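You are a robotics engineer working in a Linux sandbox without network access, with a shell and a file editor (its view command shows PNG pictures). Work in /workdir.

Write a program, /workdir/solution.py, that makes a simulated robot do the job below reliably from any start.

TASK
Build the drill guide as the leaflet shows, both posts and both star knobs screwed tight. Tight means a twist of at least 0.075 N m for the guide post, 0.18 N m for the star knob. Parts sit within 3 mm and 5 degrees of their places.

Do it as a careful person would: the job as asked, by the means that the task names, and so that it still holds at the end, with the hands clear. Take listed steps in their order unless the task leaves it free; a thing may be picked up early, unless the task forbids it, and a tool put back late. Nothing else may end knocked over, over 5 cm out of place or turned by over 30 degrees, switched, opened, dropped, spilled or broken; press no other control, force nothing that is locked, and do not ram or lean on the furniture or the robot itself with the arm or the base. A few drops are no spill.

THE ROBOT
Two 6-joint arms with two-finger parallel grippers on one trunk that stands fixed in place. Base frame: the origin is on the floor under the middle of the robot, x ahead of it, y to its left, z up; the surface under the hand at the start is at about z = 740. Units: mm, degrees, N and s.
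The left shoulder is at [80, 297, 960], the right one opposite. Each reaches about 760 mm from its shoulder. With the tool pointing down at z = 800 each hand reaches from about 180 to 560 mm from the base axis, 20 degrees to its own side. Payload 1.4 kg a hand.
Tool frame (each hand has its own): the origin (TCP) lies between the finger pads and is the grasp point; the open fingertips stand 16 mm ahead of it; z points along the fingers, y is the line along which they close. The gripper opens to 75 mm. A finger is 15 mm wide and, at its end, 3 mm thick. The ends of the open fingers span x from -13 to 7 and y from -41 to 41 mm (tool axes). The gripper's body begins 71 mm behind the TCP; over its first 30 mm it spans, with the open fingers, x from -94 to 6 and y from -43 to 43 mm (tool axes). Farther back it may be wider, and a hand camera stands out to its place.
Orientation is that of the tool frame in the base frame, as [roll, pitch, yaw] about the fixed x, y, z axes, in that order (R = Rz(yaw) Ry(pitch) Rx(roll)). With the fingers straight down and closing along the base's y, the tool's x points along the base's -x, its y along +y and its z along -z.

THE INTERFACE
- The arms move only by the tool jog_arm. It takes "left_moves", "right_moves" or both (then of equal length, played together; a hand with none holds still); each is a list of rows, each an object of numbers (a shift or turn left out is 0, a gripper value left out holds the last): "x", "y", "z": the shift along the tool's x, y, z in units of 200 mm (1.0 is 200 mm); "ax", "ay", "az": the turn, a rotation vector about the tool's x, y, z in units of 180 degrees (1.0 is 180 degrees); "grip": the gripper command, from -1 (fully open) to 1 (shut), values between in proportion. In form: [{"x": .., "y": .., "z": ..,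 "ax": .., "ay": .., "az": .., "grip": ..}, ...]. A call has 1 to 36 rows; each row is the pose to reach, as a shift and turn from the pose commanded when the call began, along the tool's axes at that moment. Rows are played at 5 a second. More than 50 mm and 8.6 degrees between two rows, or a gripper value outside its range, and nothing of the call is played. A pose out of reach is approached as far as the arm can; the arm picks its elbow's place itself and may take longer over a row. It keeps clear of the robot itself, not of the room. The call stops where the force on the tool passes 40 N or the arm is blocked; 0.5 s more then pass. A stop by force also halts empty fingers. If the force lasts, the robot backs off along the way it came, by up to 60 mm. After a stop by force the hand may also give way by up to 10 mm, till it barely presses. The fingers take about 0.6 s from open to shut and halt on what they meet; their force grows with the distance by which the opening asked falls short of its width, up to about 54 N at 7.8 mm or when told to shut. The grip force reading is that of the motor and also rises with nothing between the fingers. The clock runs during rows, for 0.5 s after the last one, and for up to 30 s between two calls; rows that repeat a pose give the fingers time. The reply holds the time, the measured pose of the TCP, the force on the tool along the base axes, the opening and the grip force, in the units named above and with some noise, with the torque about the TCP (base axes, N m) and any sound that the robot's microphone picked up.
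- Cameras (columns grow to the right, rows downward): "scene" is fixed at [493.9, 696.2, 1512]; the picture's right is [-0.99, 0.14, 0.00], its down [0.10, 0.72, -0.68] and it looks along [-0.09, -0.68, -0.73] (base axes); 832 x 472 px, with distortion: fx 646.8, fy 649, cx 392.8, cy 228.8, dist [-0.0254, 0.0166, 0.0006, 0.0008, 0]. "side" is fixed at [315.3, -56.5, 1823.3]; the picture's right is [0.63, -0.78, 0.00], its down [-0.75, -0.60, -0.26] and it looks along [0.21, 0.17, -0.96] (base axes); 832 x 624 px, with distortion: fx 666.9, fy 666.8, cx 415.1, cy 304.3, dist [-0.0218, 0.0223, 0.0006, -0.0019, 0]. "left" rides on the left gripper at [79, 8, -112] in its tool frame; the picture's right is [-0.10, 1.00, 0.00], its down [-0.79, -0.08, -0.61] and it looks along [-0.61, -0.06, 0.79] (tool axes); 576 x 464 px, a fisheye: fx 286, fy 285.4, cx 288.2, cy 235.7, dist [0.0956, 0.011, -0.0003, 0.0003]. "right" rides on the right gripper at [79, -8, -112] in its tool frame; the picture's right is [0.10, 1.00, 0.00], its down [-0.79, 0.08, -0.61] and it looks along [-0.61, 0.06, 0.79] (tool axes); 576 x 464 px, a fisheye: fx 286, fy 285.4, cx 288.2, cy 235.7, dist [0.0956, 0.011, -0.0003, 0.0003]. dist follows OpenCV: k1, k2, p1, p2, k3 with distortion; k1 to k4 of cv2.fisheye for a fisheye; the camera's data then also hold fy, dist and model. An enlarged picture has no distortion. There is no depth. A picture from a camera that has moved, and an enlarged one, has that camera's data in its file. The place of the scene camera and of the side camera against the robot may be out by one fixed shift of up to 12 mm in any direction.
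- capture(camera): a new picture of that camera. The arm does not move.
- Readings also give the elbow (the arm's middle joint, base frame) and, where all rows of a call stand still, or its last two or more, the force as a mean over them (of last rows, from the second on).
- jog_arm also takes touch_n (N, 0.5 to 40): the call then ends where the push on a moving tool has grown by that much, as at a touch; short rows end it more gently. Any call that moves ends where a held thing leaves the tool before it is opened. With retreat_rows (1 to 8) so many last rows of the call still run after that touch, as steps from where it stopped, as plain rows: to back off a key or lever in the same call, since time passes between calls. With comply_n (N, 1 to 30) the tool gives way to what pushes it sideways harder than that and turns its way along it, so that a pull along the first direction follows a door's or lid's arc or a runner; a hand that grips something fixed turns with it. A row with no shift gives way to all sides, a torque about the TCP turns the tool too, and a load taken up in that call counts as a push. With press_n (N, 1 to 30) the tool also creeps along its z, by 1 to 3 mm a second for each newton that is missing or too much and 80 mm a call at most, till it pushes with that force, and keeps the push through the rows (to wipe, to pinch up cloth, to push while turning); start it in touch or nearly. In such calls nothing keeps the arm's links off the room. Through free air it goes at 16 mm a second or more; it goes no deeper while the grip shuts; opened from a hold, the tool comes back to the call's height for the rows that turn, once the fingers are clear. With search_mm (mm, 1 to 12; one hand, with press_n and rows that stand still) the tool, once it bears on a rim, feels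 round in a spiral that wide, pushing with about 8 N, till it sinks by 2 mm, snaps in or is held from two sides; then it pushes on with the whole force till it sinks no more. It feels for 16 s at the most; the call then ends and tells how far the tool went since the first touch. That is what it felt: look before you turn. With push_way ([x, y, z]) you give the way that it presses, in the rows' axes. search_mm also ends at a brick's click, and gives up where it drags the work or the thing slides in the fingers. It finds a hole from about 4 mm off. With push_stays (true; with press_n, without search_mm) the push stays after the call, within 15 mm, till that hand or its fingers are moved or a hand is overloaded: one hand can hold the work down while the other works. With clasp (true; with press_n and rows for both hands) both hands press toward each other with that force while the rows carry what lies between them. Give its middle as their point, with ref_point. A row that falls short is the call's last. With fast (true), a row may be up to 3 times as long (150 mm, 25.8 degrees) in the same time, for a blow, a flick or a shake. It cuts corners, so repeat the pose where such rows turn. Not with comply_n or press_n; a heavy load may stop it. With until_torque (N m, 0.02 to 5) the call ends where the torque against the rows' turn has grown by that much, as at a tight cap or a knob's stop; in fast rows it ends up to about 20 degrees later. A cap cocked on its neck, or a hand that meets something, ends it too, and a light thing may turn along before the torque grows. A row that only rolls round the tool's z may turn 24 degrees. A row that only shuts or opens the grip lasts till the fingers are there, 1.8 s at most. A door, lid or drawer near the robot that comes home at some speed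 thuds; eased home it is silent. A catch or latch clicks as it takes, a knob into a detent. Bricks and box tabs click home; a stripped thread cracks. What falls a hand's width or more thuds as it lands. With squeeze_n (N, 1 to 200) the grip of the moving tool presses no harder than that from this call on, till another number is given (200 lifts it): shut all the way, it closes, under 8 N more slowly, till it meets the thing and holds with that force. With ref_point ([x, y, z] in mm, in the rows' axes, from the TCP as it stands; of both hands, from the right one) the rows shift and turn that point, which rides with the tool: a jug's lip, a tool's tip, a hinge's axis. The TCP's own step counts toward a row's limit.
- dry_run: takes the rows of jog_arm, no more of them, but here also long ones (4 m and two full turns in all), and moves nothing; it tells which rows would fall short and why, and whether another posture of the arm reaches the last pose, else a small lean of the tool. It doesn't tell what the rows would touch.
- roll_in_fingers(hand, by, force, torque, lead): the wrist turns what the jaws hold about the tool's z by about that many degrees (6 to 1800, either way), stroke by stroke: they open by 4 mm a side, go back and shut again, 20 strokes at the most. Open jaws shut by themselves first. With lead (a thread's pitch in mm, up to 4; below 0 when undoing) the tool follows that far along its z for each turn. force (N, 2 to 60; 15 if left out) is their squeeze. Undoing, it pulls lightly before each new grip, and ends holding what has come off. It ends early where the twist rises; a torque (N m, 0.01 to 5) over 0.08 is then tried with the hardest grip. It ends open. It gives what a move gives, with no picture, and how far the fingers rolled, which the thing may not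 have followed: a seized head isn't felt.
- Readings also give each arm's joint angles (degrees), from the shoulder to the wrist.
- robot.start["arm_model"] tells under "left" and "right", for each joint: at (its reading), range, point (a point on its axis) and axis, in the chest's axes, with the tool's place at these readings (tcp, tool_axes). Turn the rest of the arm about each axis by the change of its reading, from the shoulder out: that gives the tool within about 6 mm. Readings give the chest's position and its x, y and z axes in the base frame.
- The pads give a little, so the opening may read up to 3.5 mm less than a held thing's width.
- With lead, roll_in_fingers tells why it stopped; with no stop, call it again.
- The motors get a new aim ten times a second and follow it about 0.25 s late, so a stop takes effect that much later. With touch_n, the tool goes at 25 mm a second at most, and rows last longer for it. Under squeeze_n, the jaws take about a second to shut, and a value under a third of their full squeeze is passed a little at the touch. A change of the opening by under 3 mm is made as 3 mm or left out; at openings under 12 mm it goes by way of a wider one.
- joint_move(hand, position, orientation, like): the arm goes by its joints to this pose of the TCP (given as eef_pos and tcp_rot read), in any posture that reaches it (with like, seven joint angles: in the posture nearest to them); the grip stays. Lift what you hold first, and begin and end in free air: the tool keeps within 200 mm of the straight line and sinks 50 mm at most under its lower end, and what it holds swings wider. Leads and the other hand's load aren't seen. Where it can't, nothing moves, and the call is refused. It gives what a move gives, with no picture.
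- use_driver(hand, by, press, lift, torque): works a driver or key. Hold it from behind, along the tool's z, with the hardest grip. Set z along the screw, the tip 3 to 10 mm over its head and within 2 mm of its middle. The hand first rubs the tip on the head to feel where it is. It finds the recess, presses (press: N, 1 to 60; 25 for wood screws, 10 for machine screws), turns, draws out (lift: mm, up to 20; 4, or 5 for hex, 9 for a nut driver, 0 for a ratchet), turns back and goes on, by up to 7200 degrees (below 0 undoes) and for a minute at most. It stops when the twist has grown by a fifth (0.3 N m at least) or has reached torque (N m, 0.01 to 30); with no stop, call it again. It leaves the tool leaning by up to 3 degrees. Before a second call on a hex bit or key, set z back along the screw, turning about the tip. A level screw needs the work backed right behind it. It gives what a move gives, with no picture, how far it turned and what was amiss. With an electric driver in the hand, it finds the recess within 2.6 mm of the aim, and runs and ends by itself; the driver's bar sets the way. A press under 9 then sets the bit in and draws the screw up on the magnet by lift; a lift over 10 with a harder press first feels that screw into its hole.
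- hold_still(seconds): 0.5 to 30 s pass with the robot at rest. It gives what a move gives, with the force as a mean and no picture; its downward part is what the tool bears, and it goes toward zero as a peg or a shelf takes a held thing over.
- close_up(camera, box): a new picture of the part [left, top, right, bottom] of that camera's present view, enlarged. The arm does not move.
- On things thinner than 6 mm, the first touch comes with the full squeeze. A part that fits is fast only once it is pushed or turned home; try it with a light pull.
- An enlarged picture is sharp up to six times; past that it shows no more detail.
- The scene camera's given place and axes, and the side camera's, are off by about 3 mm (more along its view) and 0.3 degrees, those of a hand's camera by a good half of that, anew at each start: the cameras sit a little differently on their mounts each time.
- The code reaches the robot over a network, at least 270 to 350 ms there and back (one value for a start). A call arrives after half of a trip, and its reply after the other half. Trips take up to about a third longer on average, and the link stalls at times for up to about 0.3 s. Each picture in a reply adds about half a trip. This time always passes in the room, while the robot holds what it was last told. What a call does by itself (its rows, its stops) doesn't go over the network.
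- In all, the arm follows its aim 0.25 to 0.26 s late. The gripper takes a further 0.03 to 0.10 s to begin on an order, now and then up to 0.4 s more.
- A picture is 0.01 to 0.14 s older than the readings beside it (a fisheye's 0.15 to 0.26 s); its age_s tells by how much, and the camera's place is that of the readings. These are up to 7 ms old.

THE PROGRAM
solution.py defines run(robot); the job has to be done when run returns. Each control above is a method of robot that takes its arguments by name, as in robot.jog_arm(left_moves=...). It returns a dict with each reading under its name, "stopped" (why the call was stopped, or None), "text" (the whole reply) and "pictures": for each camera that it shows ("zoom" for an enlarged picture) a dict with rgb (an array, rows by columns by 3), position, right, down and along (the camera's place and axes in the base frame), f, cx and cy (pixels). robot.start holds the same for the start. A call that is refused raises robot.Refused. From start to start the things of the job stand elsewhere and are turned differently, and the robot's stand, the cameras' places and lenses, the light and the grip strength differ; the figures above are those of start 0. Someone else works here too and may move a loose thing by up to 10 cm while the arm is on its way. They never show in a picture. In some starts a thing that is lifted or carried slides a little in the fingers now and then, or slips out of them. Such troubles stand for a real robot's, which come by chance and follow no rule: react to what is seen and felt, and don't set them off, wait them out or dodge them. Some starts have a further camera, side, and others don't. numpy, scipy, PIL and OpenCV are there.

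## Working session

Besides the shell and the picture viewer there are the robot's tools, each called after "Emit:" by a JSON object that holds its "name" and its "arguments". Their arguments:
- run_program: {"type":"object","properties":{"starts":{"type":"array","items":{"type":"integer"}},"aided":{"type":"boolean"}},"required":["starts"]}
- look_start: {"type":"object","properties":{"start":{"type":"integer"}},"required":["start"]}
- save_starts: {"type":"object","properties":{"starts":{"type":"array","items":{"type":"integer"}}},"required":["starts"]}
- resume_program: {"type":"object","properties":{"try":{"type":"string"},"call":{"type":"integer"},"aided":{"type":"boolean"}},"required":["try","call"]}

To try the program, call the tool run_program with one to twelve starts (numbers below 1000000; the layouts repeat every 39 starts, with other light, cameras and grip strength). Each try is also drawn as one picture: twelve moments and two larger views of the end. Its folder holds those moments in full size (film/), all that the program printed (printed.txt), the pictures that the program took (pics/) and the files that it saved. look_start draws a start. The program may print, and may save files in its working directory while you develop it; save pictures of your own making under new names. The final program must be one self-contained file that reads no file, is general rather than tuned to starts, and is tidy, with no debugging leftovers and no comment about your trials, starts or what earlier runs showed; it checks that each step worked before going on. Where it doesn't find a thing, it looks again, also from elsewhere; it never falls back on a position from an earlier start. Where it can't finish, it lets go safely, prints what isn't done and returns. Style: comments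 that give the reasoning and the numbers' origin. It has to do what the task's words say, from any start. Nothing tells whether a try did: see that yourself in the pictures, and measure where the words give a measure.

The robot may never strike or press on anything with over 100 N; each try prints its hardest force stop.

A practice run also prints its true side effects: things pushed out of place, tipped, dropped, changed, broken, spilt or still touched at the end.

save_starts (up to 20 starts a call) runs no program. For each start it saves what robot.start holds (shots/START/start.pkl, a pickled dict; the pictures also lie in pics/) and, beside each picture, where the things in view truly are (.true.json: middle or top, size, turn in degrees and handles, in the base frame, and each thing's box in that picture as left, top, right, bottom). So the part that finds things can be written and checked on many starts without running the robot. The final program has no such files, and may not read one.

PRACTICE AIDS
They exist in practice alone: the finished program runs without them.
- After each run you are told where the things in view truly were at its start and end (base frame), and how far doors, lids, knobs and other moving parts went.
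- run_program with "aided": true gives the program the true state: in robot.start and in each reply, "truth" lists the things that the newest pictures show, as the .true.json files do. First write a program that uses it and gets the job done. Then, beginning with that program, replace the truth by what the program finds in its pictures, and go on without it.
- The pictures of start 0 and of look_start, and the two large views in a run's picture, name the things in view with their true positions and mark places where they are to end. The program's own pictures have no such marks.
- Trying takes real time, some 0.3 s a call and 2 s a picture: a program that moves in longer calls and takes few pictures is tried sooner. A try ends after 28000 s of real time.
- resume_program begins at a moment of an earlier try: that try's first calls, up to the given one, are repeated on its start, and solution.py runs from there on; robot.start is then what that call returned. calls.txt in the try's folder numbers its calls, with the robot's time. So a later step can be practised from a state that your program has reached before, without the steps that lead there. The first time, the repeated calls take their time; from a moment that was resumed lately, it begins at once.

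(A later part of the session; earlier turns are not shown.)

```bash
cd /workdir; d=$(ls -d runs/* | tail -1); echo $d; cat $d/log.txt | grep -v '^right_\|^chest'; cat $d/calls.txt; ls $d/pics | grep png
```

```text
runs/004_start0
['Refused', 'start']
## jog_arm 0.39 [] None
clock: 1.1
left_eef_pos: [304.6, 252.2, 974.4]
left_tcp_rot: [179.8, 0.0, 179.9]
left_wrist_force: [1.9, -0.3, 1.8]
left_wrist_torque: [-0.03, 0.05, 0.01]
left_finger_gap: 75.0
left_gripper_force: 0.0
left_joint angles: [9.5, 4.5, 0.0, 101.2, 74.4, 90.2, 9.4]
left_elbow: [100.2, 292.9, 1222.8]
left joints allow a turn about the tool's z of: [130.0, -110.0]
['stopped', 'text', 'clock', 'left_eef_pos', 'left_tcp_rot', 'left_wrist_force', 'left_wrist_torque', 'left_finger_gap', 'left_gripper_force', 'left_joint angles', 'left_elbow', 'right_eef_pos', 'right_tcp_rot', 'right_wrist_force', 'right_wrist_torque', 'right_finger_gap', 'right_gripper_force', 'right_joint angles', 'right_elbow', "left joints allow a turn about the tool's z of", 'chest position', 'chest axes', 'pictures']
## hold_still 0.51 [] None
clock: 2.9
left_eef_pos: [304.5, 252.2, 974.4]
left_tcp_rot: [179.8, 0.0, 179.9]
left_wrist_force: [0.8, 0.1, 1.0]
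left_mean force: [1.4, -0.18, 0.64]
left_wrist_torque: [0.02, 0.01, -0.02]
left_finger_gap: 75.0
left_gripper_force: 0.1
left_joint angles: [9.5, 4.5, 0.0, 101.2, 74.4, 90.2, 9.4]
left_elbow: [100.2, 292.9, 1222.8]
## capture 0.89 ['left'] None
taken
['stopped', 'text', 'taken', 'pictures']
## close_up 0.89 ['zoom'] None
2.74 times; it has an f, cx and cy of its own
{'position': array([ 225.1,  260.1, 1087. ]), 'right': array([0.0989, 0.9951, 0.0039]), 'down': array([ 0.7867, -0.0806,  0.612 ]), 'along': array([ 0.6093, -0.0574, -0.7908]), 'f': 782.3, 'cx': 288.5, 'cy': 304.9, 'age_s': 0.248} (576, 576, 3)
## close_up 0.76 ['zoom'] None
2.07 times; it has an f, cx and cy of its own
{'position': array([ 225.1,  260.1, 1087. ]), 'right': array([0.0989, 0.9951, 0.0039]), 'down': array([ 0.7868, -0.0806,  0.612 ]), 'along': array([ 0.6093, -0.0574, -0.7909]), 'f': 590.9, 'cx': 718.6, 'cy': 303.8, 'age_s': 0.229} (576, 576, 3)
## dry_run 0.2 [] None
left hand would fall short: row 1, 2 (row 1: joint 4 at its end (1 is at the shoulder); short by 56.0 mm and 0.0 degrees; no clear posture reaches the last pose from here)
['stopped', 'text', 'left hand would fall short', 'pictures']
## jog_arm 0.42 [] None
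clock: 6.0
left_eef_pos: [304.4, 252.2, 974.4]
left_tcp_rot: [179.8, -0.1, 179.9]
left_wrist_force: [-0.4, -0.1, 0.3]
left_mean force: [-0.35, 0.2, -0.34]
left_wrist_torque: [0.01, 0.01, 0.02]
left_finger_gap: 0.0
left_gripper_force: 39.0
left_joint angles: [9.5, 4.5, 0.0, 101.2, 74.4, 90.2, 9.4]
left_elbow: [100.2, 292.9, 1222.8]
left joints allow a turn about the tool's z of: [130.0, -110.0]
## close_up 1.23 ['zoom'] None
## jog_arm 0.41 [] None
clock: 7.7
left_eef_pos: [304.4, 252.2, 974.4]
left_tcp_rot: [179.8, 0.0, 179.9]
left_wrist_force: [0.2, 0.6, -0.4]
left_mean force: [-0.55, 0.15, -0.11]
left_wrist_torque: [0.03, 0.0, -0.03]
left_finger_gap: 37.9
left_gripper_force: 0.1
left_joint angles: [9.5, 4.5, 0.0, 101.2, 74.4, 90.2, 9.4]
left_elbow: [100.2, 292.9, 1222.8]
left joints allow a turn about the tool's z of: [130.0, -110.0]
## close_up 0.77 ['zoom'] None
## joint_move 0.45 [] None
clock: 9.4
left_eef_pos: [379.8, 200.0, 950.7]
left_tcp_rot: [179.9, 0.0, 179.8]
left_wrist_force: [-5.8, 1.5, -1.9]
left_wrist_torque: [-0.01, -0.02, 0.01]
left_finger_gap: 37.9
left_gripper_force: 0.0
left_joint angles: [15.4, 23.5, 0.0, 82.8, 73.8, 90.1, 15.2]
left_elbow: [181.1, 267.0, 1201.8]
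## close_up 0.8 ['zoom'] None
## close_up 0.94 ['zoom'] None
## roll_in_fingers 1.38 [] the jaws are shut, and hold nothing
clock: 14.7
left_eef_pos: [379.7, 199.6, 949.9]
left_tcp_rot: [179.9, 0.0, 179.9]
left_wrist_force: [-0.9, -0.6, 0.2]
left_mean force: [-0.42, 0.02, -0.22]
left_wrist_torque: [-0.01, 0.01, 0.0]
left_finger_gap: 0.0
left_gripper_force: 10.7
left_joint angles: [15.5, 23.5, 0.0, 82.9, 73.6, 90.1, 15.4]
left_elbow: [180.9, 265.8, 1201.9]
fingers rolled: 0.0
strokes: 0
stopped: the jaws are shut, and hold nothing
1 1.1 s jog_arm
2 2.9 s hold_still
3 3.2 s capture
4 3.7 s close_up
5 4.1 s close_up
6 4.6 s dry_run
7 6.0 s jog_arm
8 6.3 s close_up
9 7.7 s jog_arm
10 8.0 s close_up
11 9.4 s joint_move
12 9.7 s close_up
13 10.2 s close_up
14 14.7 s roll_in_fingers
000_left.png
000_right.png
000_scene.png
000_side.png
003_left.png
004_zoom.png
005_zoom.png
009_zoom.png
011_zoom.png
013_zoom.png
014_zoom.png
```

```bash
cd /workdir; cat > mont.py <<'EOF'
import sys
from PIL import Image, ImageDraw
def mont(files,out,cols=3,w=520):
    ims=[Image.open(f).convert('RGB') for f in files]
    ims=[i.resize((w,int(i.height*w/i.width)),Image.LANCZOS) for i in ims]
    h=max(i.height for i in ims); rows=(len(ims)+cols-1)//cols
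    M=Image.new('RGB',(w*min(cols,len(ims)),h*rows))
    for k,(i,f) in enumerate(zip(ims,files)):
        ImageDraw.Draw(i).text((4,4),f.split('/')[-1],fill=(255,0,255))
        M.paste(i,((k%cols)*w,(k//cols)*h))
    M.save(out)
if __name__=='__main__':
    mont(sys.argv[3:],'/workdir/pics/m.png',int(sys.argv[1]),int(sys.argv[2]))
EOF
d=runs/004_start0/pics; python3 mont.py 3 560 $d/004_zoom.png $d/005_zoom.png $d/009_zoom.png $d/011_zoom.png $d/013_zoom.png $d/014_zoom.png
```

```text
(no output)
```

View /workdir/pics/m.png

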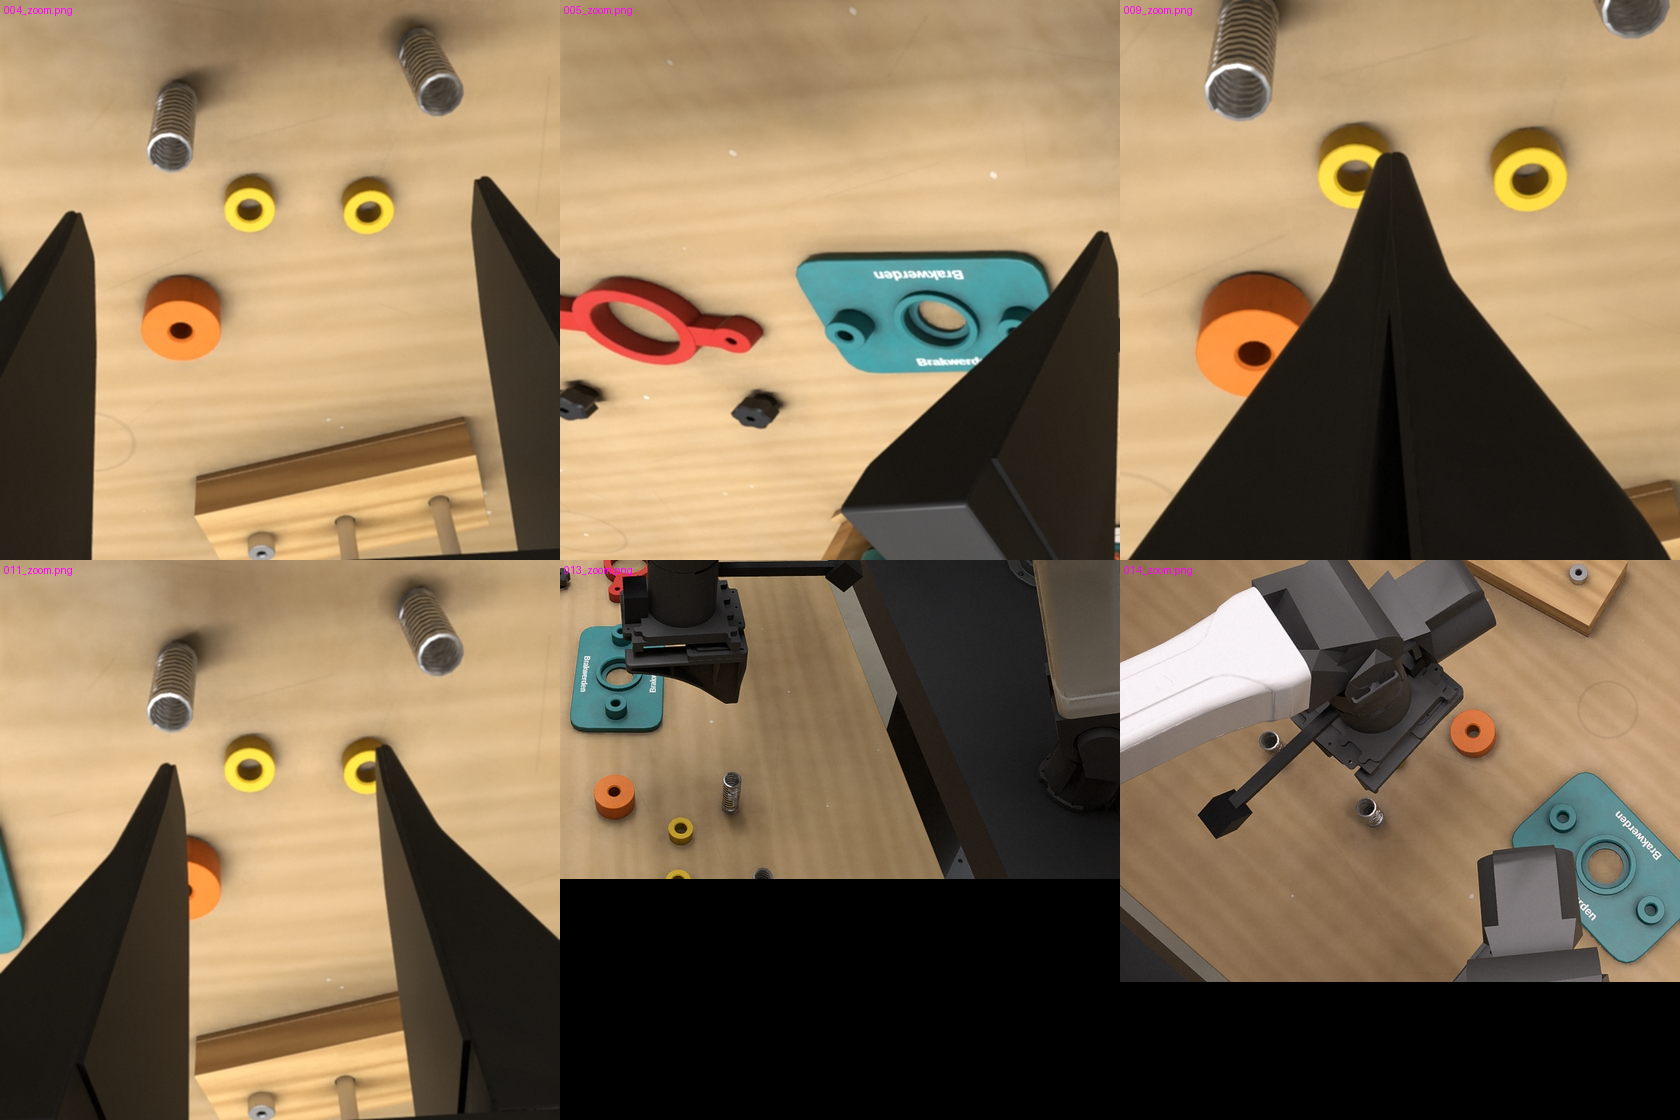

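```bash
mkdir -p /workdir/dev; cd /workdir; cat > dev/exp_base.py <<'EOF'
import numpy as np, time, pickle, os, cv2
from scipy.spatial.transform import Rotation as Rot
class X:
    def __init__(s,robot):
        s.robot=robot; s.log=open('log.txt','w'); s.rec=[]; s.last=robot.start; s.n=0
    def P(s,*a): print(*a,file=s.log,flush=True)
    def call(s,name,**kw):
        try: r=getattr(s.robot,name)(**kw)
        except s.robot.Refused as e:
            s.P(name,'REFUSED',e); return None
        if 'left_eef_pos' in r: s.last=r
        s.rec.append((name,kw,r,{k:v for k,v in s.last.items() if k not in('pictures','text','truth')}))
        return r
    def pose(s,h):
        return np.array(s.last[h+'_eef_pos']),Rot.from_euler('xyz',s.last[h+'_tcp_rot'],degrees=True)
    def save(s): pickle.dump((s.robot.start,s.rec),open('rec.pkl','wb'))
    def go(s,h,p,R,grip=None,**kw):
        p0,R0=s.pose(h); d=R0.inv().apply(np.array(p)-p0); w=(R0.inv()*R).as_rotvec(degrees=True)
        n=int(max(1,np.ceil(np.linalg.norm(d)/30),np.ceil(np.linalg.norm(w)/8)))
        rows=[dict(zip(('x','y','z','ax','ay','az'),map(float,np.r_[d/200,w/180]*(i+1)/n))) for i in range(n)]
        if grip is not None:
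            for r in rows: r['grip']=grip
        r=s.call('jog_arm',**{h+'_moves':rows},**kw)
        p1,R1=s.pose(h)
        s.P('go',h,np.round(p,1),'err',np.round(p1-p,1),np.round((R1*R.inv()).as_rotvec(degrees=True),1),'F',s.last[h+'_wrist_force'],r and r['stopped'],s.last['clock'])
        return r
def ori(az,tilt,spin=0):
    return Rot.from_euler('z',az,degrees=True)*Rot.from_euler('y',-tilt,degrees=True)*Rot.from_euler('z',spin,degrees=True)*Rot.from_euler('xyz',[180,0,180],degrees=True)
EOF
cat dev/exp_base.py > solution.py; cat >> solution.py <<'EOF'
def run(robot):
    x=X(robot); P=x.P
    T={t['name']:t for t in robot.start['truth']} if isinstance(robot.start.get('truth'),list) else None
    P(type(robot.start.get('truth')))
    import sys; P(os.getcwd(), os.path.exists('/workdir/dev'))
    b=np.array(T['drill guide base']['centre'])
    x.go('right',[260,-330,1000],ori(0,0)); x.go('left',[260,330,1000],ori(0,0))
    rng=np.random.default_rng(0)
    for h,sg in(('left',1),('right',-1)):
        ax=np.array([60,300*sg])
        for i in range(22):
            p=np.r_[b[:2]+rng.uniform(-70,40,2)*[1,-sg]+[0,sg*20],rng.uniform(830,950)]
            az=np.degrees(np.arctan2(*(p[:2]-ax)[::-1]))
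            R=ori(az+rng.uniform(-20,20),rng.uniform(5,30) if i%3 else 0,rng.uniform(-70,70) if i%3==0 else 0)
            if i%3==0: p[:2]=ax+(p[:2]-ax)*min(1,430/np.linalg.norm(p[:2]-ax))
            x.go(h,p,R)
            x.call('capture',camera=h)
        p=np.r_[b[:2]+[-40,sg*50],900]; az=np.degrees(np.arctan2(*(p[:2]-ax)[::-1])); R=ori(az,15)
        x.go(h,p,R)
        for st in (0.3,1.0):
          for d in ([1,0,0],[0,1,0],[0,0,1]):
            out=[]
            for k in (1,1,1,-1,-1,-1):
                p0,R0=x.pose(h); v=R0.inv().apply(np.array(d)*k*st)/200
                x.call('jog_arm',**{h+'_moves':[dict(x=v[0],y=v[1],z=v[2])]})
                out.append(np.round(x.pose(h)[0]-p0,1).tolist())
            P(st,d,out)
        x.go(h,[260,330*sg,1000],ori(0,0))
    x.save()
EOF
```

```text
(no output)
```

Emit:
{"name": "run_program", "arguments": {"starts": [3,6], "aided": true}}

```text
start 3: the program ran to its end; ended at 193 s after 166 calls; force stops 0; side effects: none; picture: runs/005_start3/film.png
truly, at the start (base frame, mm): drill guide base middle [407.0, 15.0, 753.0], turned -94.0 degrees; centre insert middle [412.0, 142.0, 752.0], turned -91.0 degrees; drill bush middle [569.0, 140.0, 770.0], turned -104.0 degrees; spring seat middle [356.0, 151.0, 747.0], turned -74.0 degrees; return spring middle [307.0, 223.0, 767.0], turned -107.0 degrees; spring seat middle [393.0, 231.0, 747.0], turned -125.0 degrees; return spring middle [341.0, 305.0, 767.0], turned -84.0 degrees; chuck carriage middle [610.0, -140.0, 806.0], turned -105.0 degrees; top yoke middle [423.0, -191.0, 748.0], turned -53.0 degrees; guide post middle [599.0, 261.0, 836.0], turned -14.0 degrees; star knob middle [556.0, -301.0, 750.0], turned -27.0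 degrees; guide post middle [583.0, 198.0, 836.0], turned -14.0 degrees; star knob middle [408.0, -324.0, 750.0], turned 21.0 degrees; post rack middle [583.0, 198.0, 757.0], turned -104.0 degrees
truly, at the end (base frame, mm): drill guide base middle [407.0, 15.0, 753.0], turned -94.0 degrees; centre insert middle [412.0, 142.0, 752.0], turned -91.0 degrees; drill bush middle [569.0, 140.0, 770.0], turned -104.0 degrees; spring seat middle [356.0, 151.0, 747.0], turned -74.0 degrees; return spring middle [307.0, 223.0, 767.0], turned -107.0 degrees; spring seat middle [393.0, 231.0, 747.0], turned -125.0 degrees; return spring middle [341.0, 305.0, 767.0], turned -84.0 degrees; chuck carriage middle [610.0, -140.0, 806.0], turned -105.0 degrees; top yoke middle [423.0, -191.0, 748.0], turned -53.0 degrees; guide post middle [599.0, 261.0, 836.0], turned -14.0 degrees; star knob middle [556.0, -301.0, 750.0], turned -27.0 degrees; guide post middle [583.0, 198.0, 836.0], turned -14.0 degrees; star knob middle [408.0, -324.0, 750.0], turned 21.0 degrees; post rack middle [583.0, 198.0, 757.0], turned -104.0 degrees

start 6: the program ran to its end; ended at 202 s after 166 calls; force stops 0; side effects: none; picture: runs/005_start6/film.png
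truly, at the start (base frame, mm): drill guide base middle [406.0, -28.0, 753.0], turned -85.0 degrees; centre insert middle [361.0, 113.0, 752.0], turned -68.0 degrees; drill bush middle [601.0, 124.0, 770.0], turned -94.0 degrees; spring seat middle [462.0, 171.0, 747.0], turned -79.0 degrees; return spring middle [341.0, 210.0, 767.0], turned -91.0 degrees; spring seat middle [480.0, 300.0, 747.0], turned -111.0 degrees; return spring middle [355.0, 280.0, 767.0], turned -75.0 degrees; chuck carriage middle [583.0, -169.0, 806.0], turned -100.0 degrees; top yoke middle [395.0, -229.0, 748.0], turned -111.0 degrees; guide post middle [609.0, 248.0, 836.0], turned -4.0 degrees; star knob middle [545.0, -294.0, 750.0], turned -24.0 degrees; guide post middle [604.0, 184.0, 836.0], turned -4.0 degrees; star knob middle [520.0, -364.0, 750.0], turned 29.0 degrees
truly, at the end (base frame, mm): drill guide base middle [406.0, -28.0, 753.0], turned -85.0 degrees; centre insert middle [361.0, 113.0, 752.0], turned -68.0 degrees; drill bush middle [601.0, 124.0, 770.0], turned -94.0 degrees; spring seat middle [462.0, 171.0, 747.0], turned -79.0 degrees; return spring middle [341.0, 210.0, 767.0], turned -91.0 degrees; spring seat middle [480.0, 300.0, 747.0], turned -111.0 degrees; return spring middle [355.0, 280.0, 767.0], turned -75.0 degrees; chuck carriage middle [583.0, -169.0, 806.0], turned -100.0 degrees; top yoke middle [395.0, -229.0, 748.0], turned -111.0 degrees; guide post middle [609.0, 248.0, 836.0], turned -4.0 degrees; star knob middle [545.0, -294.0, 750.0], turned -24.0 degrees; guide post middle [604.0, 184.0, 836.0], turned -4.0 degrees; star knob middle [520.0, -364.0, 750.0], turned 29.0 degrees; carriage rest middle [583.0, -169.0, 776.0], turned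 -100.0 degrees; post rack middle [605.0, 184.0, 757.0], turned -94.0 degrees
```

```bash
cd /workdir; d=$(ls -d runs/* | tail -1); echo $d; head -36 $d/log.txt; ls -la $d
```

```text
runs/005_start6
<class 'list'>
/workdir/runs/005_start6 True
go right [ 260 -330 1000] err [-0.1  0.7  0. ] [-0.1  0.3  0.1] F [0.8, -1.1, 0.8] None 1.6
go left [ 260  330 1000] err [ 0.7 -0.4 -0.5] [-0.  -0.1  0. ] F [0.8, -0.2, -1.5] None 3.6
go left [400.1  36.9 834.9] err [-2.1 -0.1  1. ] [-0.3 -0.  -0.1] F [-5.4, 3.7, 1.0] None 7.1
go left [436.4  -4.7 917.5] err [ 0.9  0.5 -1.8] [0.6 0.1 0.4] F [5.2, -3.7, 1.3] None 9.5
go left [425.7  61.7 932.9] err [ 1.3 -1.1  0.1] [-0.3 -0.1 -0.1] F [3.1, -1.8, -0.2] None 11.6
go left [345.3 -21.7 895. ] err [-2.3  0.3  1.3] [-0.1  0.4 -0.2] F [-5.5, 6.8, -1.7] None 14.0
go left [339.1  48.3 910.5] err [-0.3 -0.1 -1.4] [ 0.2 -0.2 -0.2] F [3.5, -2.3, 0.3] None 16.4
go left [378.2 -47.7 947.7] err [1.4 0.7 0.8] [-0.2 -0.   0.2] F [-4.9, 5.3, -0.9] None 18.6
go left [396.1  31.7 846.2] err [ 1.2 -0.5  0.8] [ 0.1 -0.2 -0.2] F [0.9, -0.6, 0.2] None 21.1
go left [370.1   8.6 936.7] err [-1.7  1.6 -2.3] [0.1 0.5 0.2] F [4.9, -5.2, 1.7] None 23.4
go left [398.9  26.6 901.3] err [ 1.2 -1.6  2.5] [-0.1 -0.6  0.2] F [-0.6, 0.4, 1.9] None 25.4
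go left [411.7  52.6 904.8] err [ 0.2  0.4 -0.6] [-0.4  0.2 -0.3] F [-6.1, 3.6, -1.0] None 28.1
go left [422.6  35.7 935.2] err [ 0.3  0.8 -1.3] [0.5 0.1 0.3] F [-4.1, 2.5, -2.3] None 30.9
go left [352.5  12.5 925.6] err [-0.1 -1.1  0.3] [-0.3  0.1 -0.4] F [4.5, -3.6, 0.9] None 32.9
go left [380.5  40.2 840.9] err [-1.2  0.6  1.1] [-0.   0.   0.1] F [-5.1, 4.3, 0.1] None 35.2
go left [409.9  40.1 943.1] err [ 0.4 -0.7 -0.7] [ 0.3 -0.3 -0. ] F [-6.8, 4.7, -1.6] None 37.5
go left [405.2 -40.  882.8] err [-0.3  0.1  1.3] [-0.6  0.2  0.2] F [1.2, -1.0, 1.7] None 39.6
go left [371.9   4.  949.4] err [ 7.1 -6.6 -7.8] [-1.4 -2.7  0.5] F [-7.9, 7.0, -3.6] None 42.0
go left [419.4   7.3 893.5] err [-4.1  3.6 -0.4] [ 0.8  1.3 -0.1] F [5.5, -5.3, -0.5] None 44.0
go left [416.8 -16.2 941.8] err [-0.4  0.3 -1. ] [ 0.  -0.2  0. ] F [5.2, -4.9, 1.8] None 46.5
go left [377.8  10.4 831.8] err [-0.  -1.3  0.8] [-0.1 -0.2 -0.2] F [1.7, -1.9, 0.3] None 50.7
go left [441.3  45.6 946.7] err [-0.2  0.6 -0.6] [0.3 0.2 0.1] F [5.0, -4.6, 1.2] None 53.8
go left [388.8  36.4 926.2] err [0.6 0.6 0.8] [-0.2 -0.1 -0.1] F [-5.5, 4.4, -1.1] None 55.6
go left [386.8  20.5 941.7] err [ 1.5 -0.8 -1.2] [-0.9 -1.2  0.2] F [-5.3, 4.4, -2.6] None 57.4
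go left [366.  22. 900.] err [-1.4  1.2  2.1] [1.2 1.5 0.2] F [6.0, -4.8, 0.5] None 59.4
0.3 [1, 0, 0] [[-0.8, 0.5, -0.5], [0.4, -0.1, 0.0], [0.0, 0.0, 0.1], [0.0, 0.0, 0.0], [0.0, 0.0, 0.0], [-0.6, 0.0, -0.4]]
0.3 [0, 1, 0] [[-0.1, 0.0, 0.0], [0.3, 0.4, -0.5], [-0.1, 0.0, 0.0], [0.0, 0.0, 0.0], [0.0, 0.1, 0.0], [0.0, 0.0, 0.0]]
0.3 [0, 0, 1] [[0.0, 0.0, 0.0], [-0.3, -0.9, 0.4], [0.3, 0.2, 0.2], [0.0, 0.0, 0.0], [0.0, 0.0, 0.0], [0.0, 0.0, 0.1]]
1.0 [1, 0, 0] [[1.1, 0.1, 0.2], [1.6, -0.4, 0.2], [0.0, 0.3, -0.8], [-0.5, -0.5, 0.2], [-1.0, 0.4, -0.7], [-0.5, -0.2, 0.3]]
1.0 [0, 1, 0] [[-0.7, 1.2, -0.4], [0.0, 0.4, 0.3], [-0.7, 1.7, -0.4], [1.3, -1.6, 0.9], [0.5, -0.9, 0.6], [-0.5, -0.5, 0.2]]
1.0 [0, 0, 1] [[0.0, 0.0, 0.0], [0.3, -0.4, 1.8], [-0.4, 0.4, 0.4], [0.3, 0.2, -0.3], [-0.7, -0.4, -0.5], [-0.4, 0.6, -1.2]]
go left [ 260  330 1000] err [-0.1 -2.  -1.7] [-0.2  0.   0. ] F [2.2, -0.3, 0.0] None 101.9
go right [ 403.6 -114.9  916.3] err [0.4 0.6 1.7] [ 0.2 -0.6 -0.4] F [-5.3, -3.2, -0.5] None 104.8
go right [392.4 -15.8 837.9] err [-0.3 -1.2  0.1] [-0.4  0.3  0.4] F [-5.7, -5.4, -0.2] None 107.2
total 40788
drwxr-xr-x 4 agent agent     4096 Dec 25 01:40 .
drwxr-xr-x 6 agent agent     4096 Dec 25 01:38 ..
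-rw-r--r-- 1 agent agent     3123 Jan  1  1970 calls.txt
drwxr-xr-x 2 agent agent     4096 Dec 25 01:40 film
-rw-r--r-- 1 agent agent  1407069 Jan  1  1970 film.png
-rw-r--r-- 1 agent agent     6281 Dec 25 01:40 log.txt
drwxr-xr-x 2 agent agent     4096 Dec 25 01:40 pics
-rw-r--r-- 1 agent agent        0 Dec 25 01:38 printed.txt
-rw-r--r-- 1 agent agent 40321646 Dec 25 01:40 rec.pkl
-rw-r--r-- 1 agent agent     3087 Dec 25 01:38 solution.py
```

```bash
cd /workdir; df -h . | tail -1; rm runs/005_start*/pics/*_left.png runs/005_start*/pics/*_right.png; cat > dev/vis0.py <<'EOF'
import numpy as np, cv2
from scipy.spatial.transform import Rotation as Rot

def pose(R=None, p=(0, 0, 0)):
    T = np.eye(4)
    if R is not None: T[:3, :3] = R
    T[:3, 3] = p
    return T
def inv(T): return pose(T[:3, :3].T, -T[:3, :3].T @ T[:3, 3])
def apply(T, P): return np.asarray(P, float) @ T[:3, :3].T + T[:3, 3]
def rotv(w): return cv2.Rodrigues(np.asarray(w, float))[0]
def vec(R): return Rot.from_matrix(R[:3,:3]).as_rotvec()
def rz(d): return rotv([0, 0, np.radians(d)])
def step(v): return pose(rotv(v[3:]), v[:3])
def unstep(T): return np.r_[T[:3, 3], vec(T)]

class View:
    def __init__(s, pic):
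        s.rgb = pic['rgb']; s.h, s.w = s.rgb.shape[:2]
        s.f = np.array([pic['f'], pic.get('fy', pic['f'])]); s.c = np.array([pic['cx'], pic['cy']])
        s.model = pic.get('model'); s.k = pic.get('dist')
        U, _, V = np.linalg.svd(np.array([pic['right'], pic['down'], pic['along']]).T)
        s.T = pose(U @ V, pic['position'])
        s.img = cv2.GaussianBlur(s.rgb.astype(np.float32), (0, 0), 0.7)
    def project(s, P):
        P = np.atleast_2d(P)
        if s.model == 'fisheye':
            r = np.hypot(P[:, 0], P[:, 1]) + 1e-9
            t = np.arctan2(r, P[:, 2]); t2 = t * t; k = s.k
            d = t * (1 + t2 * (k[0] + t2 * (k[1] + t2 * (k[2] + t2 * k[3]))))
            return P[:, :2] * (d / r)[:, None] * s.f + s.c
        q = P[:, :2] / np.maximum(P[:, 2:], 1e-3)
        if s.model == 'radial':
            k = s.k; x, y = q.T; r2 = x * x + y * y; g = 1 + r2 * (k[0] + r2 * (k[1] + r2 * k[4]))
            q = np.c_[x * g + 2 * k[2] * x * y + k[3] * (r2 + 2 * x * x), y * g + k[2] * (r2 + 2 * y * y) + 2 * k[3] * x * y]
        return q * s.f + s.c
    def rays(s, uv):
        uv = np.atleast_2d(np.asarray(uv, float)); q = (uv - s.c) / s.f
        if s.model == 'fisheye':
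            d = np.hypot(*q.T) + 1e-9; t = d.copy(); k = s.k
            for _ in range(12):
                t2 = t * t; t = d / (1 + t2 * (k[0] + t2 * (k[1] + t2 * (k[2] + t2 * k[3]))))
            return np.c_[q * (np.sin(t) / d)[:, None], np.cos(t)]
        for _ in range(4):
            P = np.c_[q, np.ones(len(q))]; q = q + (uv - s.project(P)) / s.f
        P = np.c_[q, np.ones(len(q))]
        return P / np.linalg.norm(P, axis=1, keepdims=True)
    def on_plane(s, uv, z, T=None):
        T = s.T if T is None else T
        d = s.rays(uv) @ T[:3, :3].T
        return T[:3, 3] + d * ((z - T[2, 3]) / d[:, 2])[:, None]

class Shape:
    def __init__(s):
        s.circles = []; s.walls = []; s.lines = []; s.tubes = []; s.boxes = []
    def circle(s, r, z, x=0): s.circles.append((x, r, z)); return s
    def tube(s, r, z0, z1, x=0, bore=0, rims=(0, 1), wall=True):
        s.tubes.append((x, r, bore, z0, z1))
        if wall: s.walls.append((x, r, z0, z1))
        for i in rims: s.circle(r, (z0, z1)[i], x)
        return s
    def edges(s, eye, ds):
        P = []; D = []
        for x, r, z in s.circles:
            a = np.linspace(0, 2 * np.pi, max(10, int(2 * np.pi * r / ds)), endpoint=False)
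            P.append(np.c_[x + r * np.cos(a), r * np.sin(a), z + 0 * a]); D.append(np.c_[-np.sin(a), np.cos(a), 0 * a])
        lines = list(s.lines)
        for x, r, z0, z1 in s.walls:
            d = np.hypot(eye[0] - x, eye[1])
            if d > r * 1.05:
                for a in np.arctan2(eye[1], eye[0] - x) + np.array([-1, 1]) * np.arccos(r / d):
                    lines.append([(x + r * np.cos(a), r * np.sin(a), z) for z in (z0, z1)])
        for a, b in lines:
            a = np.array(a, float); d = np.array(b) - a; L = np.linalg.norm(d); n = max(1, int(L / ds))
            P.append(a + d * ((np.arange(n) + .5) / n)[:, None]); D.append(np.tile(d / L, (n, 1)))
        P = np.vstack(P); D = np.vstack(D); ok = ~s.hides(P, eye)
        return P[ok], D[ok]
    def hides(s, P, eye, grow=-0.15):
        d = eye - P; d = d / np.linalg.norm(d, axis=1, keepdims=True); d[np.abs(d) < 1e-9] = 1e-9
        out = np.zeros(len(P), bool); far = np.linalg.norm(eye - P, axis=1)
        def span(lo, hi, k):
            a = (lo - P[:, k]) / d[:, k]; b = (hi - P[:, k]) / d[:, k]
            return np.minimum(a, b), np.maximum(a, b)
        A = d[:, 0] ** 2 + d[:, 1] ** 2
        def disc(x, r):
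            B = ((P[:, 0] - x) * d[:, 0] + P[:, 1] * d[:, 1]) / A
            q = np.sqrt(np.maximum(B * B - ((P[:, 0] - x) ** 2 + P[:, 1] ** 2 - r * r) / A, 0))
            return -B - q, -B + q
        for x, r, bore, z0, z1 in s.tubes:
            a, b = span(z0 - grow, z1 + grow, 2); c, e = disc(x, r + grow)
            a = np.maximum(np.maximum(a, c), 0); b = np.minimum(np.minimum(b, e), far); L = b - a
            if bore > grow and bore:
                c, e = disc(x, bore - grow); L = L - np.maximum(np.minimum(b, e) - np.maximum(a, c), 0)
            out |= L > 0.05
        for lo, hi in s.boxes:
            sp = [span(lo[k] - grow, hi[k] + grow, k) for k in range(3)]
            out |= np.minimum(np.min([q[1] for q in sp], 0), far) - np.maximum(np.max([q[0] for q in sp], 0), 0) > 0.05
        return out

def draw(view, shape, T, img=None, col=(255, 0, 255), ds=1.0, up=1):
    img = cv2.resize(view.rgb, None, fx=up, fy=up, interpolation=cv2.INTER_CUBIC) if img is None else img
    P, D = shape.edges(inv(T)[:3, 3], ds)
    for u in (view.project(apply(T, P)) + .5) * up - .5:
        if 0 <= u[0] < img.shape[1] - 1 and 0 <= u[1] < img.shape[0] - 1: img[int(round(u[1])), int(round(u[0]))] = col
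    return img

def profiles(view, u, n, R):
    t = np.c_[-n[:, 1], n[:, 0]]; k = np.arange(-R - 2, R + 3, dtype=np.float32); prof = 0
    for o in (-1, 0, 1):
        g = ((u + o * t)[:, None] + k[None, :, None] * n[:, None]).astype(np.float32)
        prof = prof + cv2.remap(view.img, g[..., 0], g[..., 1], cv2.INTER_LINEAR, borderMode=cv2.BORDER_REPLICATE) / 3
    return np.linalg.norm(prof[:, 2:] - prof[:, :-2], axis=2) / 2
def nearest_edges(view, u, n, R):
    g = profiles(view, u, n, R); m = g[:, 1:-1]
    peak = (m >= g[:, :-2]) & (m > g[:, 2:]) & (m > 1.5)
    off = np.arange(-R, R + 1) + np.clip(.5 * (g[:, :-2] - g[:, 2:]) / np.minimum(g[:, :-2] - 2 * m + g[:, 2:], -1e-6), -.5, .5)
    sc = peak * np.sqrt(m) * np.exp(-.5 * (off / (.6 * R)) ** 2); j = sc.argmax(1); i = np.arange(len(u))
    return off[i, j], np.where(sc[i, j] > 0, m[i, j], 0)
EOF
cat > dev/meas1.py <<'EOF'
import sys; sys.path.insert(0,'/workdir/dev')
from vis0 import *
import json
from PIL import Image
def load(p):
    d=json.load(open(p+'.json')); d['rgb']=np.array(Image.open(p+'.png').convert('RGB')); return View(d)
if __name__=='__main__':
  D='/workdir/runs/003_start0/pics/'
  v=load(D+'006_zoom')
  def dist(v,a,b,z): A=v.on_plane([a,b],z); return np.round(np.linalg.norm(A[0]-A[1]),1), np.round(A.mean(0),1)
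  print('boss',dist(v,(379,67),(447,67),766),dist(v,(356,311),(430,311),766),'spacing',dist(v,(412,67),(392,311),766))
  print('hole',dist(v,(398,67),(427,67),766),dist(v,(377,311),(407,311),766),'chamf',dist(v,(373,311),(411,311),766))
  print('ring',dist(v,(326,203),(483,203),756),dist(v,(339,203),(469,203),756),dist(v,(358,228),(455,228),744))
  print('plate',dist(v,(243,330),(551,335),750))
EOF
python3 dev/meas1.py
```

```text
/dev/vda        252G  1.8G   80G   3% /
boss (np.float64(25.7), array([470.3, -54.2, 766. ])) (np.float64(25.8), array([487.5,  64.8, 766. ])) spacing (np.float64(120.3), array([479.3,   5.3, 766. ]))
hole (np.float64(11.0), array([470.5, -54.2, 766. ])) (np.float64(10.5), array([487.9,  64.8, 766. ])) chamf (np.float64(13.2), array([487.9,  64.8, 766. ]))
ring (np.float64(57.4), array([479.1,   5.5, 756. ])) (np.float64(47.6), array([479.3,   5.5, 756. ])) (np.float64(35.8), array([479.2,   7.1, 744. ]))
plate (np.float64(109.1), array([486.8,  61.4, 750. ]))
```

```bash
cd /workdir; cat > solution.py <<'EOF'
import sys; sys.path.insert(0,'/workdir/dev')
from exp_base import *
from vis0 import *
def run(robot):
    x=X(robot); P=x.P
    TT=robot.start['truth']
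    x.go('right',[230,-420,1000],ori(-30,0)); x.go('left',[230,420,1000],ori(30,0))
    for cam in ('scene','side'):
        v=View(robot.start['pictures'][cam])
        for t in TT:
            if t['name'] in('post rack','carriage rest'): continue
            u=v.project(apply(inv(v.T),t['centre']))[0]; r=max(t['size'])*0.55*v.f[0]/np.linalg.norm(v.T[:3,3]-t['centre'])
            r=max(r,35)
            box=[int(max(0,u[0]-r)),int(max(0,u[1]-r)),int(min(v.w,u[0]+r)),int(min(v.h,u[1]+r))]
            if x.call('close_up',camera=cam,box=box): x.rec[-1][2]['thing']=t
    for h,sg in(('left',1),('right',-1)):
        ax=np.array([60,300*sg]); done=set()
        for t in TT:
            n=t['name']; c=np.array(t['centre'])
            if n in('post rack','carriage rest') or n in done: continue
            if (c[1]*sg<0 and n!='drill guide base'): continue
            done.add(n)
            az=np.degrees(np.arctan2(*(c[:2]-ax)[::-1]))
            top=t['foot_top_z'][1]
            for tilt,up in ((30,45),(15,25)):
                if c[0]>560 and tilt<30: tilt=40
                R=ori(az,tilt); p=np.r_[c[:2],top+up]
                x.go(h,[*x.pose(h)[0][:2],max(990,x.pose(h)[0][2])],R)
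                x.go(h,[*p[:2],990],R); x.go(h,p,R)
                if x.call('close_up',camera=h,box=[178,50,398,270] if max(t['size'])<100 else [118,10,458,350]): x.rec[-1][2]['thing']=t
        x.go(h,[*x.pose(h)[0][:2],1000],R)
        x.go(h,[230,420*sg,1000],ori(30*sg,0))
    x.save()
EOF
```

```text
(no output)
```

Emit:
{"name": "run_program", "arguments": {"starts": [3,16], "aided": true}}

```text
start 3: the program ran to its end; ended at 157 s after 112 calls; force stops 0; side effects: none; picture: runs/006_start3/film.png
truly, at the start (base frame, mm): drill guide base middle [407.0, 15.0, 753.0], turned -94.0 degrees; centre insert middle [412.0, 142.0, 752.0], turned -91.0 degrees; drill bush middle [569.0, 140.0, 770.0], turned -104.0 degrees; spring seat middle [356.0, 151.0, 747.0], turned -74.0 degrees; return spring middle [307.0, 223.0, 767.0], turned -107.0 degrees; spring seat middle [393.0, 231.0, 747.0], turned -125.0 degrees; return spring middle [341.0, 305.0, 767.0], turned -84.0 degrees; chuck carriage middle [610.0, -140.0, 806.0], turned -105.0 degrees; top yoke middle [423.0, -191.0, 748.0], turned -53.0 degrees; guide post middle [599.0, 261.0, 836.0], turned -14.0 degrees; star knob middle [556.0, -301.0, 750.0], turned -27.0 degrees; guide post middle [583.0, 198.0, 836.0], turned -14.0 degrees; star knob middle [408.0, -324.0, 750.0], turned 21.0 degrees; post rack middle [583.0, 198.0, 757.0], turned -104.0 degrees
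truly, at the end (base frame, mm): drill guide base middle [407.0, 15.0, 753.0], turned -94.0 degrees; centre insert middle [412.0, 142.0, 752.0], turned -91.0 degrees; drill bush middle [569.0, 140.0, 770.0], turned -104.0 degrees; spring seat middle [356.0, 151.0, 747.0], turned -74.0 degrees; return spring middle [307.0, 223.0, 767.0], turned -107.0 degrees; spring seat middle [393.0, 231.0, 747.0], turned -125.0 degrees; return spring middle [341.0, 305.0, 767.0], turned -84.0 degrees; chuck carriage middle [610.0, -140.0, 806.0], turned -105.0 degrees; top yoke middle [423.0, -191.0, 748.0], turned -53.0 degrees; guide post middle [599.0, 261.0, 836.0], turned -14.0 degrees; star knob middle [556.0, -301.0, 750.0], turned -27.0 degrees; guide post middle [592.0, 202.0, 836.0], turned -15.0 degrees; star knob middle [408.0, -324.0, 750.0], turned 21.0 degrees

start 16: the program ran to its end; ended at 165 s after 112 calls; force stops 1, the hardest at 40 N; side effects: none; picture: runs/006_start16/film.png
truly, at the start (base frame, mm): drill guide base middle [437.0, 32.0, 753.0], turned -74.0 degrees; centre insert middle [350.0, 188.0, 752.0], turned -105.0 degrees; drill bush middle [584.0, 129.0, 770.0], turned -108.0 degrees; spring seat middle [461.0, 262.0, 747.0], turned -95.0 degrees; return spring middle [453.0, 201.0, 767.0], turned -111.0 degrees; spring seat middle [419.0, 355.0, 747.0], turned -64.0 degrees; return spring middle [404.0, 187.0, 767.0], turned -117.0 degrees; chuck carriage middle [607.0, -180.0, 806.0], turned -113.0 degrees; top yoke middle [438.0, -186.0, 748.0], turned -106.0 degrees; guide post middle [623.0, 247.0, 836.0], turned -18.0 degrees; star knob middle [385.0, -317.0, 750.0], turned -31.0 degrees; guide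 post middle [602.0, 186.0, 836.0], turned -18.0 degrees; star knob middle [452.0, -349.0, 750.0], turned -21.0 degrees; post rack middle [602.0, 186.0, 757.0], turned -108.0 degrees; carriage rest middle [607.0, -180.0, 776.0], turned -113.0 degrees
truly, at the end (base frame, mm): drill guide base middle [437.0, 32.0, 753.0], turned -74.0 degrees; centre insert middle [350.0, 188.0, 752.0], turned -105.0 degrees; drill bush middle [584.0, 129.0, 770.0], turned -108.0 degrees; spring seat middle [461.0, 262.0, 747.0], turned -95.0 degrees; return spring middle [453.0, 201.0, 767.0], turned -111.0 degrees; spring seat middle [419.0, 355.0, 747.0], turned -64.0 degrees; return spring middle [404.0, 187.0, 767.0], turned -117.0 degrees; chuck carriage middle [607.0, -180.0, 806.0], turned -113.0 degrees; top yoke middle [438.0, -186.0, 748.0], turned -106.0 degrees; guide post middle [623.0, 247.0, 836.0], turned -18.0 degrees; star knob middle [385.0, -317.0, 750.0], turned -31.0 degrees; guide post middle [611.0, 190.0, 836.0], turned -18.0 degrees; star knob middle [452.0, -349.0, 750.0], turned -21.0 degrees
```

```bash
cd /workdir; d=$(ls -d runs/* | tail -1); echo $d; python3 mont.py 8 230 $(ls $d/pics/*zoom.png)
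```

```text
runs/006_start3
```

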